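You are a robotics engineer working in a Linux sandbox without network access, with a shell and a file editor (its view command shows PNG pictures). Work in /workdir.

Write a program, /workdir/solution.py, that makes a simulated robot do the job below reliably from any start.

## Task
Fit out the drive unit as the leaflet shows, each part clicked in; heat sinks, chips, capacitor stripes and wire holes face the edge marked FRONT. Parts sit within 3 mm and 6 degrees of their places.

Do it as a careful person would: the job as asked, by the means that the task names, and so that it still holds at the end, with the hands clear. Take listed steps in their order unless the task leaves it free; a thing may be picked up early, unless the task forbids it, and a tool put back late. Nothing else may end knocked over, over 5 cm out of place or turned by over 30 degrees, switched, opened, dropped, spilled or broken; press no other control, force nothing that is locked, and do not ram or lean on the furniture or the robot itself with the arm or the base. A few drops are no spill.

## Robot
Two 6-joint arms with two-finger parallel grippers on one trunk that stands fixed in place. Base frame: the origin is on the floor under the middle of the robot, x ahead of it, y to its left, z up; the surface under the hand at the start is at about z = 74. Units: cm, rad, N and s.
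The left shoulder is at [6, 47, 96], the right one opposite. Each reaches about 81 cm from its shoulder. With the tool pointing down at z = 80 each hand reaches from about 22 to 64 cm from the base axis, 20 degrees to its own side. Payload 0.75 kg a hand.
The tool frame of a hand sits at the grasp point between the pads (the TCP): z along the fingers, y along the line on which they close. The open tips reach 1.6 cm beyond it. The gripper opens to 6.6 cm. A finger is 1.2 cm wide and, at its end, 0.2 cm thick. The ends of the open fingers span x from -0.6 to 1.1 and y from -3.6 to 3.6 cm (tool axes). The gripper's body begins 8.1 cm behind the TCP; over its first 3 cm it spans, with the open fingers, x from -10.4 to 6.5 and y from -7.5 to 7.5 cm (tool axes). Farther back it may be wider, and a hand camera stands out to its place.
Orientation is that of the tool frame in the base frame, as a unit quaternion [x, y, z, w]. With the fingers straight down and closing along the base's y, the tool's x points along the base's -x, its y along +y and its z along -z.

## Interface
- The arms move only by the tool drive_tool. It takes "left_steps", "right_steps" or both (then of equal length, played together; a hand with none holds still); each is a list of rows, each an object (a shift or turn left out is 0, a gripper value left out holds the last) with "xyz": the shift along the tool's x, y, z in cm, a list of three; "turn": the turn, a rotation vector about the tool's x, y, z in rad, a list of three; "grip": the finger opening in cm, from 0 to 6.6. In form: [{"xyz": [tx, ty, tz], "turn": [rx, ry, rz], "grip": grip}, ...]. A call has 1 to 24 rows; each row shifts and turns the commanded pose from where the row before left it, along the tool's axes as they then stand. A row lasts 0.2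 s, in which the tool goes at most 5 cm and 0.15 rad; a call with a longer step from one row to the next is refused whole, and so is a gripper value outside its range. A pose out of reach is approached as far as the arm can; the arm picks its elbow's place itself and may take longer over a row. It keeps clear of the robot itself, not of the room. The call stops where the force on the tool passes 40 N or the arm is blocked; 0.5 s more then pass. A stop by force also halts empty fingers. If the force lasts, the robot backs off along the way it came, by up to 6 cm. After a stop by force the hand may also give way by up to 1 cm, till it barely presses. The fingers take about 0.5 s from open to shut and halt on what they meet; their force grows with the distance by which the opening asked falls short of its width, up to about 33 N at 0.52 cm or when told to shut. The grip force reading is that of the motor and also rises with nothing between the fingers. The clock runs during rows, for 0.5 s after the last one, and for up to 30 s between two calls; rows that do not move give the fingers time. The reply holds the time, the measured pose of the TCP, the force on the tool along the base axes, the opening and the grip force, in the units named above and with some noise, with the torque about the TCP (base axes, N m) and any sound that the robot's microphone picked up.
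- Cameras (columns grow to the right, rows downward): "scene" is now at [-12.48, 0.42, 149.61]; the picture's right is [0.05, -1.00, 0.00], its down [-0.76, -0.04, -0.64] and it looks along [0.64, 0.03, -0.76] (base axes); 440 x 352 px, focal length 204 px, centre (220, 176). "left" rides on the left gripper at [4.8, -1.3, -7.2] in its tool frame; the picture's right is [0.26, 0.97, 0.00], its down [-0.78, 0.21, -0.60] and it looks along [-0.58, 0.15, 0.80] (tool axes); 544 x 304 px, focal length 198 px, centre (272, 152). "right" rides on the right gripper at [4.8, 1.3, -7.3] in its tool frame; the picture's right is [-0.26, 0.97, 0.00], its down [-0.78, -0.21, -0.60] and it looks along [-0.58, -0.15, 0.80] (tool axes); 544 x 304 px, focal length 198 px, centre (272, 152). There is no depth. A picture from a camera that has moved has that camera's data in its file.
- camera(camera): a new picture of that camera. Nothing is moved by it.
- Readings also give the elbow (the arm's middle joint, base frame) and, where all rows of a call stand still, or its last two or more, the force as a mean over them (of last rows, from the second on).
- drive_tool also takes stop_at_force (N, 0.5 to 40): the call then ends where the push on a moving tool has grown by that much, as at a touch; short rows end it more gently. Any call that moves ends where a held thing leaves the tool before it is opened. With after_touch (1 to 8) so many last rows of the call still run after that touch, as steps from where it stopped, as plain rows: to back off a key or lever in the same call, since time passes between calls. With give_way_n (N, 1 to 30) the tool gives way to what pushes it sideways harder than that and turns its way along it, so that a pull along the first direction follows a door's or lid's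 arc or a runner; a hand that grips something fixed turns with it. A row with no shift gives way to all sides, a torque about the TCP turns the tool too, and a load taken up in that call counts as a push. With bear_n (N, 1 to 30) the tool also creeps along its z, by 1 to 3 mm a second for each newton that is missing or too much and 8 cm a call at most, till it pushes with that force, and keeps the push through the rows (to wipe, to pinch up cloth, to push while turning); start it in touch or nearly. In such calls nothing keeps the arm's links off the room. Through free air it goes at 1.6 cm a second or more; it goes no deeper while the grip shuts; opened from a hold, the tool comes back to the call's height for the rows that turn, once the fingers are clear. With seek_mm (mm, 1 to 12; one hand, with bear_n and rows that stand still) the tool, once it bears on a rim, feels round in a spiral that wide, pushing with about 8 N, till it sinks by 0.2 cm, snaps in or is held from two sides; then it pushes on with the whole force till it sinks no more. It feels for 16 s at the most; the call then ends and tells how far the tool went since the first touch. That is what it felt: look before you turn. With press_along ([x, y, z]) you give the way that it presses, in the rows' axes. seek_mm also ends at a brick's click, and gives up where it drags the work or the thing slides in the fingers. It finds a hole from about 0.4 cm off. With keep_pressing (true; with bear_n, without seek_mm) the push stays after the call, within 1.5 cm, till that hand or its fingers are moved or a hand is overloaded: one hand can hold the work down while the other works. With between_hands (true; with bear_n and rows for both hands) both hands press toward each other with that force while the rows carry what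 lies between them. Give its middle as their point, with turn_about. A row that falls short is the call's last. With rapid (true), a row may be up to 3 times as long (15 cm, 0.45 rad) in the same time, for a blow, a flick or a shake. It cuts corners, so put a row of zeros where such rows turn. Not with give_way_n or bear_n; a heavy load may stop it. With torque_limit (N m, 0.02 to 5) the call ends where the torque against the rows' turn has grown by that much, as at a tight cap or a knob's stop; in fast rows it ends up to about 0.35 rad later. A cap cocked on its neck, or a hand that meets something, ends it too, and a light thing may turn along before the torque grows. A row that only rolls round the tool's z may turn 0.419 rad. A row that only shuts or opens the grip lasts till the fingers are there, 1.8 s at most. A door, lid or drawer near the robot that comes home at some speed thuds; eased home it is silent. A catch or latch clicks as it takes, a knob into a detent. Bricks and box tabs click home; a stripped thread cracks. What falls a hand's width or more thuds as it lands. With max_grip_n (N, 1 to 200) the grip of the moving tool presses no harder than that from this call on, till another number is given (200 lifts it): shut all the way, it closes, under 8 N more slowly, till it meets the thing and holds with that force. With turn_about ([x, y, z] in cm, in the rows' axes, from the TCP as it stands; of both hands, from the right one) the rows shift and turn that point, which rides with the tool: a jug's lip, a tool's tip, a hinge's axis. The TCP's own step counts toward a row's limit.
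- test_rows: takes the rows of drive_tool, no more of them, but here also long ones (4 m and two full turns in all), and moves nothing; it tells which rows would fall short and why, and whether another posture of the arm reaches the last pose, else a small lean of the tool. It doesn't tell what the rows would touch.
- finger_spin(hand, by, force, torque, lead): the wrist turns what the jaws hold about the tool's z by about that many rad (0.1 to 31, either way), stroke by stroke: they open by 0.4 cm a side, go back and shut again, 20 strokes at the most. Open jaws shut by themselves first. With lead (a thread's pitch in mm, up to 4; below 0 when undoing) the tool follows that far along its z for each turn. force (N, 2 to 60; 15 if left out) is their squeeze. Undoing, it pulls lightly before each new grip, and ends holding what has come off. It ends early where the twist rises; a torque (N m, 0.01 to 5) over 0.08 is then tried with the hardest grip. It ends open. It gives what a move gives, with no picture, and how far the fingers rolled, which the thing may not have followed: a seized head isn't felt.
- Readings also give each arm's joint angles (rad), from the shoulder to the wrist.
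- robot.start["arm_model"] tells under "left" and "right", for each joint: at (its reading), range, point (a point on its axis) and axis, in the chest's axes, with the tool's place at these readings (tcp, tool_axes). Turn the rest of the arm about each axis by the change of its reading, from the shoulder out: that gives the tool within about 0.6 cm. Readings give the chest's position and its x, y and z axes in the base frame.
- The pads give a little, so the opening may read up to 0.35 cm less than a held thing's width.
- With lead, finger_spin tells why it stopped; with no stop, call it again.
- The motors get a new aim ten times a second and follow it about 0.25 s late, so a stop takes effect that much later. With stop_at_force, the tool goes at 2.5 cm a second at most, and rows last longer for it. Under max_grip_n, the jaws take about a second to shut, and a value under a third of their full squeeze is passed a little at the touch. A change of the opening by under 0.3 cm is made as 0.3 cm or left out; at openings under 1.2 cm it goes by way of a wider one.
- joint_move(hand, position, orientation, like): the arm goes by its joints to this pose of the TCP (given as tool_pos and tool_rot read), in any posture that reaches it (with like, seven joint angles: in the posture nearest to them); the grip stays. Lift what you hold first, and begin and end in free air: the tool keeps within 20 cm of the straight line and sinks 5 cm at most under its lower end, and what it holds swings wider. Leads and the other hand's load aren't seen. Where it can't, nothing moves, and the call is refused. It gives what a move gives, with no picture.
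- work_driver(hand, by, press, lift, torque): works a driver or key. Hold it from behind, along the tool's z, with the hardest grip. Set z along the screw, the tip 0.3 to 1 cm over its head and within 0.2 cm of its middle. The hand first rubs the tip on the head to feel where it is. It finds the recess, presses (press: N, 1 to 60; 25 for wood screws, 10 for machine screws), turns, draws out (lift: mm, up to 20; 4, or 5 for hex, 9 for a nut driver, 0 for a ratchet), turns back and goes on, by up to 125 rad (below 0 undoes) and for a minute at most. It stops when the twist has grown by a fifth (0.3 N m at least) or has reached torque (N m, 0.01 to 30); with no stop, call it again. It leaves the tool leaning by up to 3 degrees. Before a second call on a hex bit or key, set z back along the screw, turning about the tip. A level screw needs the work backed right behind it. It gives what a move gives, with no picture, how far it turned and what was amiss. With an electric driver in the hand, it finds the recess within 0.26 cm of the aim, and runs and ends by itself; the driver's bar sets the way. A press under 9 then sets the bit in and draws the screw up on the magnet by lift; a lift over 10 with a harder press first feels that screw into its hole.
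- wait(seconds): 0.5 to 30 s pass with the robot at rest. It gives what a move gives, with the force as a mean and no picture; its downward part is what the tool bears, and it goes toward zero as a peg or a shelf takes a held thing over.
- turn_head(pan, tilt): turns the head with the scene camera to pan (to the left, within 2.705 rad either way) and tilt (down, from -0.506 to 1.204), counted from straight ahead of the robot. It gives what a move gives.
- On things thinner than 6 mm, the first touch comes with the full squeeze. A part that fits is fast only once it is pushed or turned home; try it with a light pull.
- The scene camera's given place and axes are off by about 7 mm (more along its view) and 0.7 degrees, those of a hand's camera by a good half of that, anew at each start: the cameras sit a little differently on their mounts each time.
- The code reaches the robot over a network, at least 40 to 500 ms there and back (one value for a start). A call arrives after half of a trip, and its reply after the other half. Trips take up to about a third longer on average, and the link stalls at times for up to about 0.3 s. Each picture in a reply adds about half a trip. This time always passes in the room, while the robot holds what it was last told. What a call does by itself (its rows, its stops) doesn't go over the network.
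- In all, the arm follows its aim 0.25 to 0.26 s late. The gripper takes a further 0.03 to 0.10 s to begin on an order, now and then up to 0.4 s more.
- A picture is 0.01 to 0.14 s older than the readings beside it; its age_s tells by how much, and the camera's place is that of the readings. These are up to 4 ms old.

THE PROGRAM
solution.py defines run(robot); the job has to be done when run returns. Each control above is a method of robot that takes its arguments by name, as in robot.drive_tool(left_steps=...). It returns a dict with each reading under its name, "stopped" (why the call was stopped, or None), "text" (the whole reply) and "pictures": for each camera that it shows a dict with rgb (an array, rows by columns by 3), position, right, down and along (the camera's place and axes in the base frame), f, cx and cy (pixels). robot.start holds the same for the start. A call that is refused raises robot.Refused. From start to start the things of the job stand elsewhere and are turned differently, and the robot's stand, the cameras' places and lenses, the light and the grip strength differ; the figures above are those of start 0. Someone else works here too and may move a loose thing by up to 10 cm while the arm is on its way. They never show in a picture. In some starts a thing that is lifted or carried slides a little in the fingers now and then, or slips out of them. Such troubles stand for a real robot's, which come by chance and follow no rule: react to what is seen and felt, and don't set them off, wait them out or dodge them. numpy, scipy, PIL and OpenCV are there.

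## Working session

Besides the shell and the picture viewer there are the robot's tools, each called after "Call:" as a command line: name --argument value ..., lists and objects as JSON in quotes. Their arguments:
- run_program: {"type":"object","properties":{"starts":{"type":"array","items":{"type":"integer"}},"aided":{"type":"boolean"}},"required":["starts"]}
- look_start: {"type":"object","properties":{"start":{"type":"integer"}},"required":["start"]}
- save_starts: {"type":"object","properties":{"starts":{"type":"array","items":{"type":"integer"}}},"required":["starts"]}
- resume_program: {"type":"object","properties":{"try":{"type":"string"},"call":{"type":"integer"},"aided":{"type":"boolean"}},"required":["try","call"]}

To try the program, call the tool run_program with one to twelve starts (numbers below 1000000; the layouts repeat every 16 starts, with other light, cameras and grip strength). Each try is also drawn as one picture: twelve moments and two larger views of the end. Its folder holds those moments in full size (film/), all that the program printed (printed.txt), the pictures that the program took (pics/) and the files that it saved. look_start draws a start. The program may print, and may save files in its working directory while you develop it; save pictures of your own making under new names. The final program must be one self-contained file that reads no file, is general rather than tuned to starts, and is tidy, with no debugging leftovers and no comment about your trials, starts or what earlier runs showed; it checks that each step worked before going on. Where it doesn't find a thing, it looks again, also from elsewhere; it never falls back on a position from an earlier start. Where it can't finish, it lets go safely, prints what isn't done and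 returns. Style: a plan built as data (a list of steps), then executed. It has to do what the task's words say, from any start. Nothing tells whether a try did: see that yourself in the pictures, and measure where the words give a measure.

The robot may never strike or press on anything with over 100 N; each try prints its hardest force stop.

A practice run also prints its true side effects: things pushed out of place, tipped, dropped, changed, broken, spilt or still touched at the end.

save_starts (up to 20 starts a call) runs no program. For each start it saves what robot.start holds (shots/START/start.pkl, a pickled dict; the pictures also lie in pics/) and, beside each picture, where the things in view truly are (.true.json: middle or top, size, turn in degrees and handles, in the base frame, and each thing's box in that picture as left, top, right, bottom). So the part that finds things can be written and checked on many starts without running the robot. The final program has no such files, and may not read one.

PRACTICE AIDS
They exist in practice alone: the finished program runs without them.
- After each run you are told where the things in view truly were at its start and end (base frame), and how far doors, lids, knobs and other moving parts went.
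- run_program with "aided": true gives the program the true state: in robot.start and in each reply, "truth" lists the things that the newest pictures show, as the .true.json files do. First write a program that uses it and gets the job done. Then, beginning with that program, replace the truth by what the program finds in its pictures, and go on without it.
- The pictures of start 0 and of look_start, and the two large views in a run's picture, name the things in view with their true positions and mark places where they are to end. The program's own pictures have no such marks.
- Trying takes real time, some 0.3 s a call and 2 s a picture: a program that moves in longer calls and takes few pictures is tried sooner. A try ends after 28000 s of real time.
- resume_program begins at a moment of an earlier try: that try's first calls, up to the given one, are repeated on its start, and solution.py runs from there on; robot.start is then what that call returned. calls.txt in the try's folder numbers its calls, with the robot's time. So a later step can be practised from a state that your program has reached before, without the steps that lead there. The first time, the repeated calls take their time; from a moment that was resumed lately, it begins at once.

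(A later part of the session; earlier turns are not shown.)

View /workdir/tmp/end0.png

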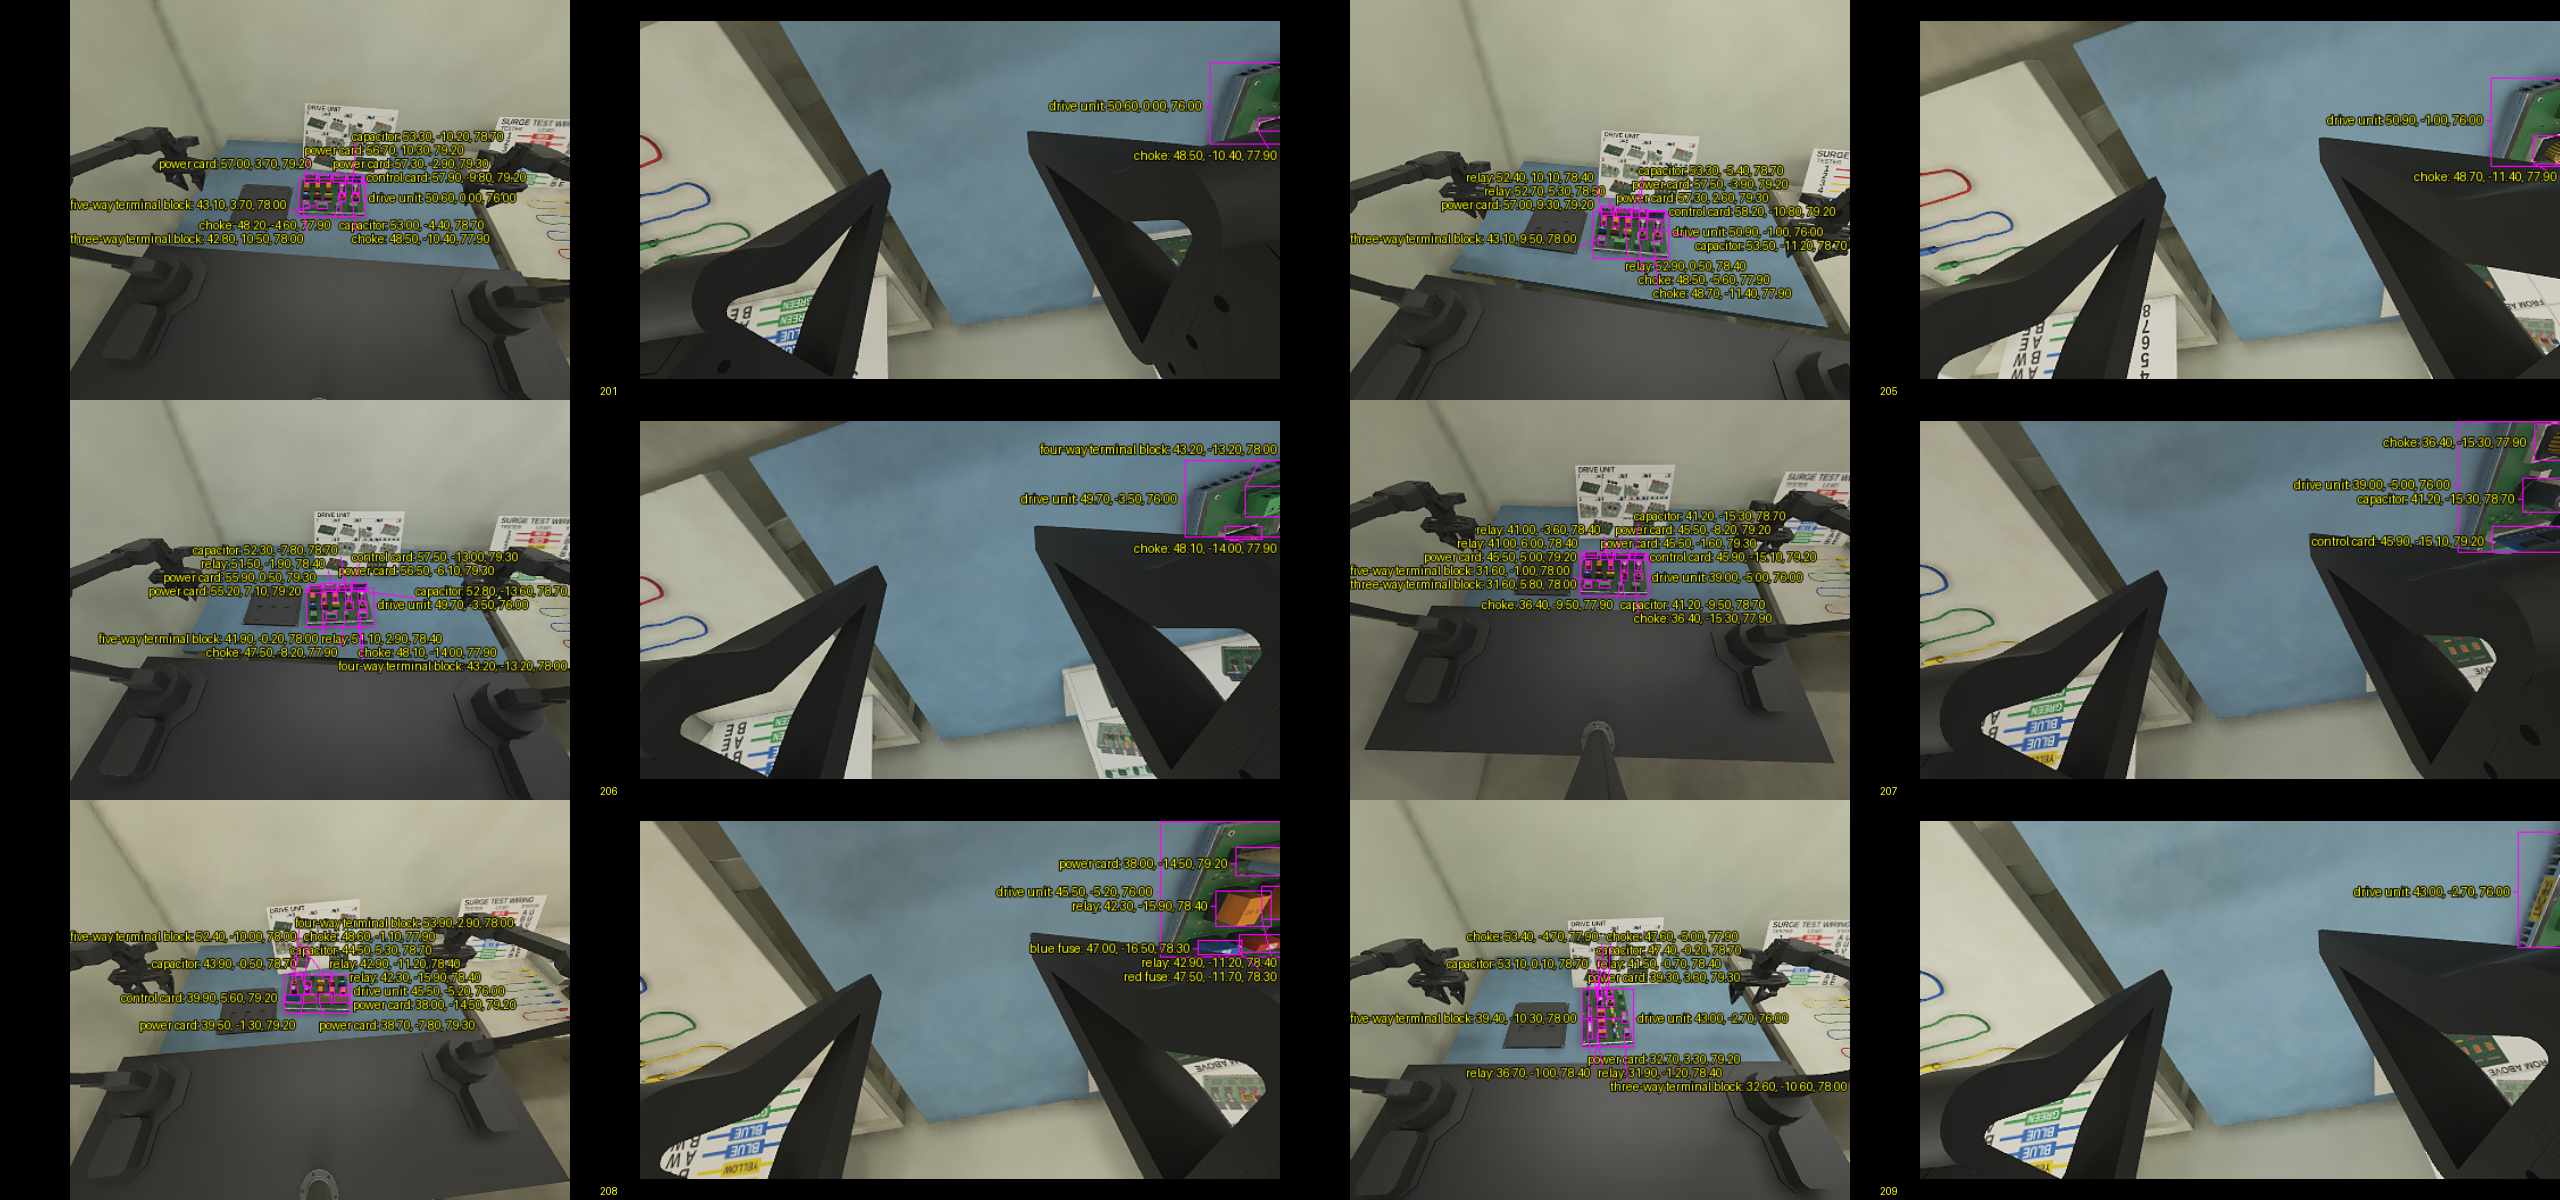

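View /workdir/tmp/end1.png

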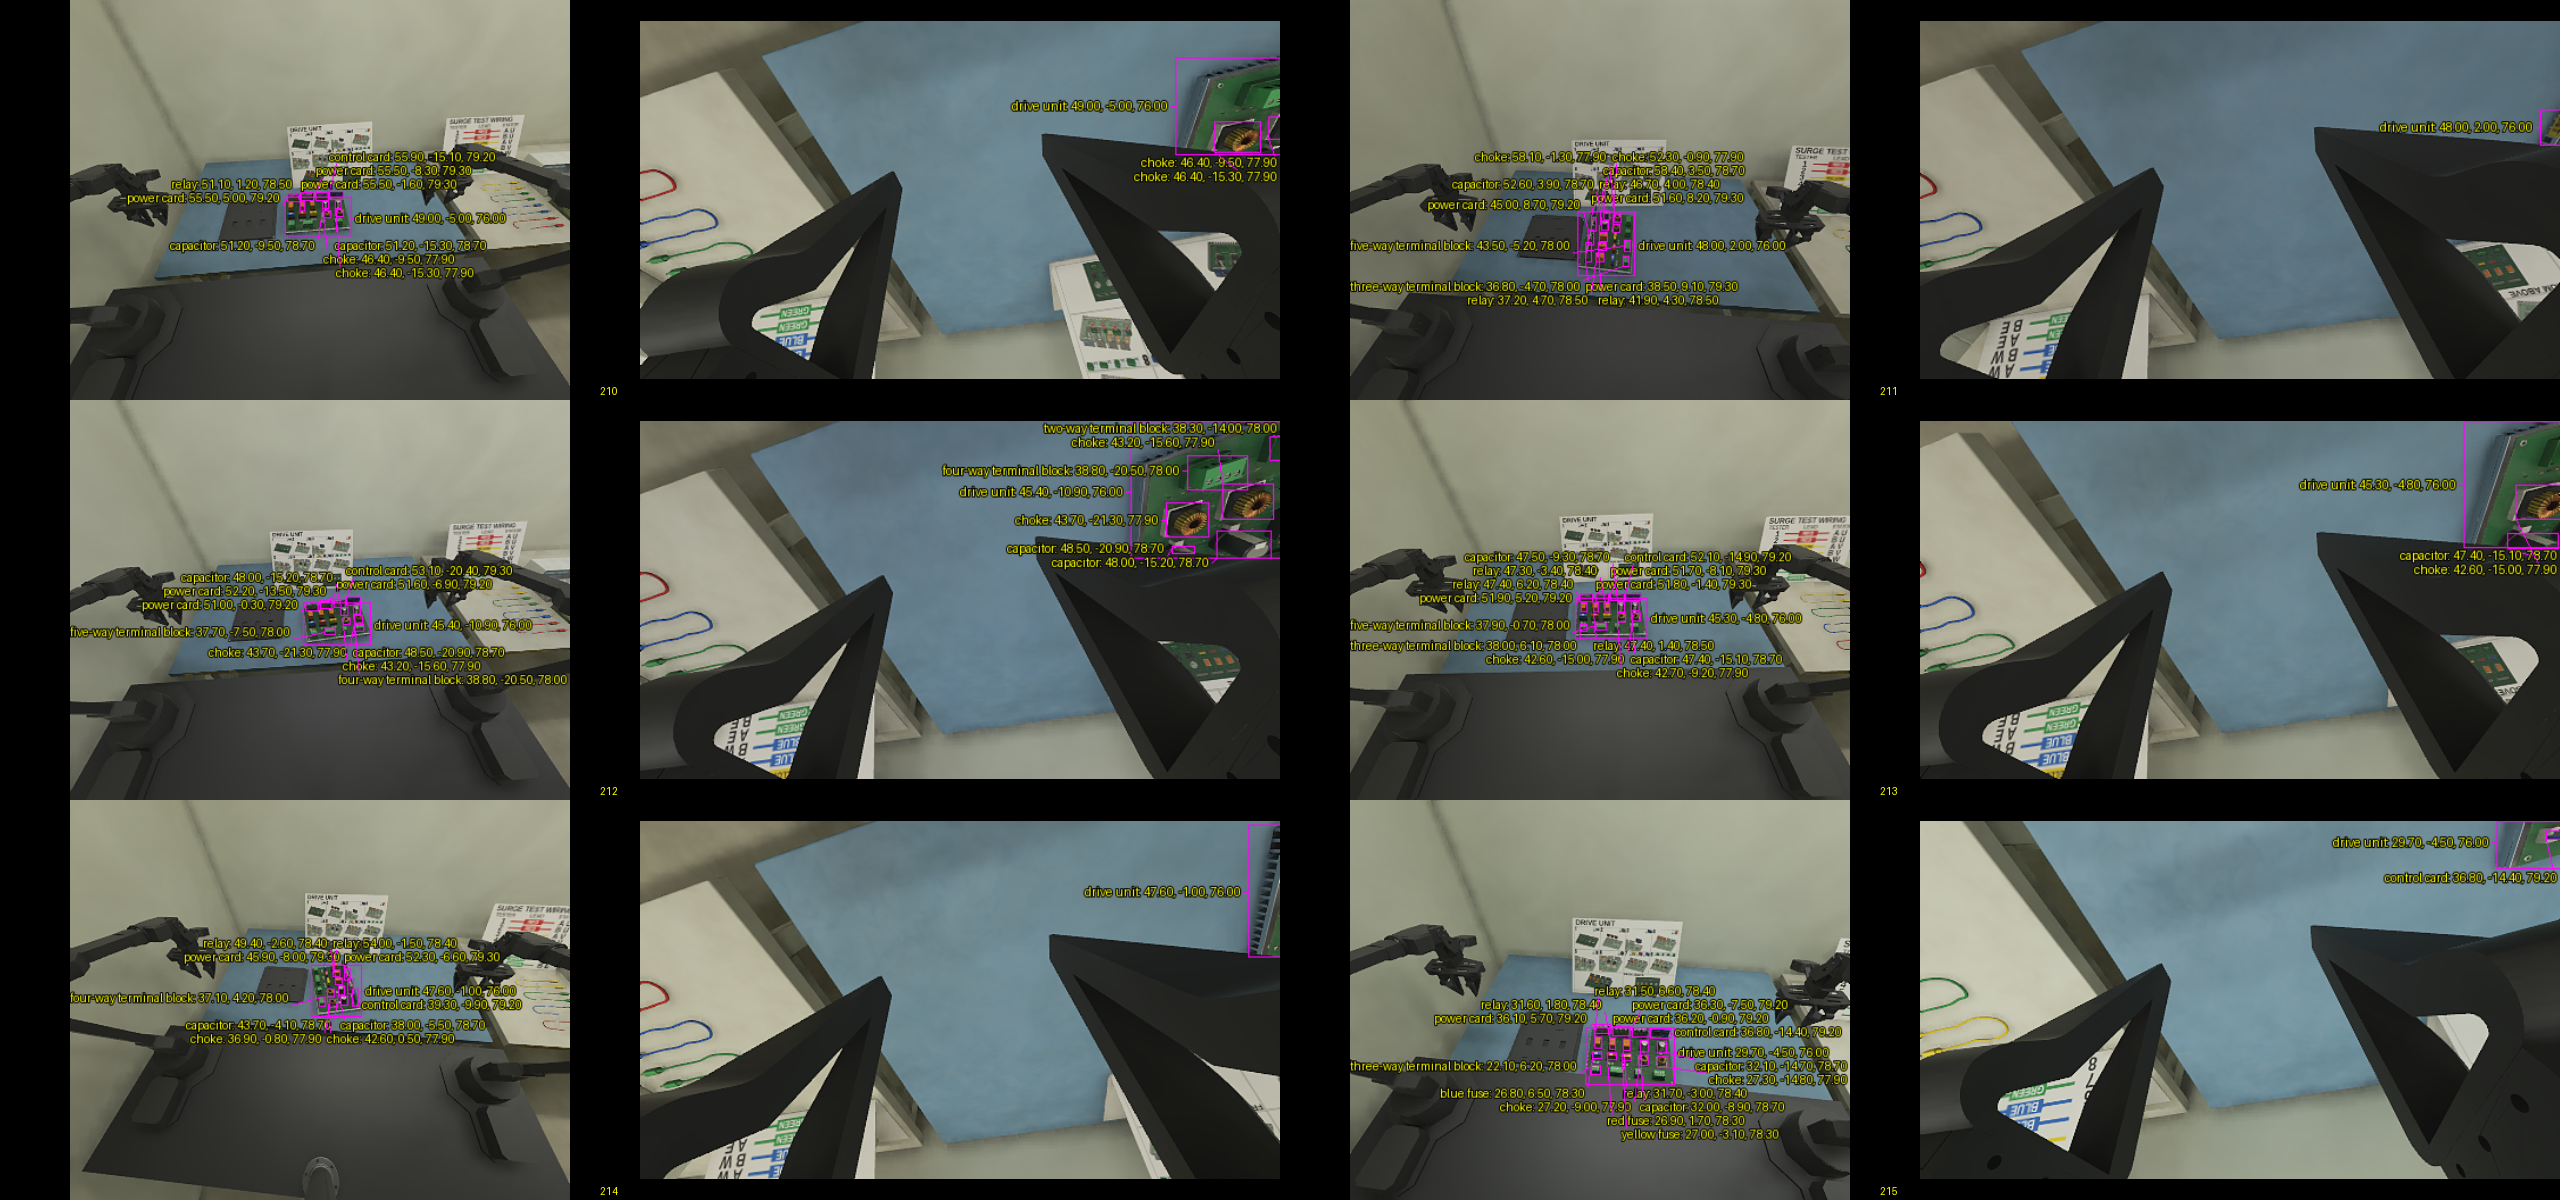

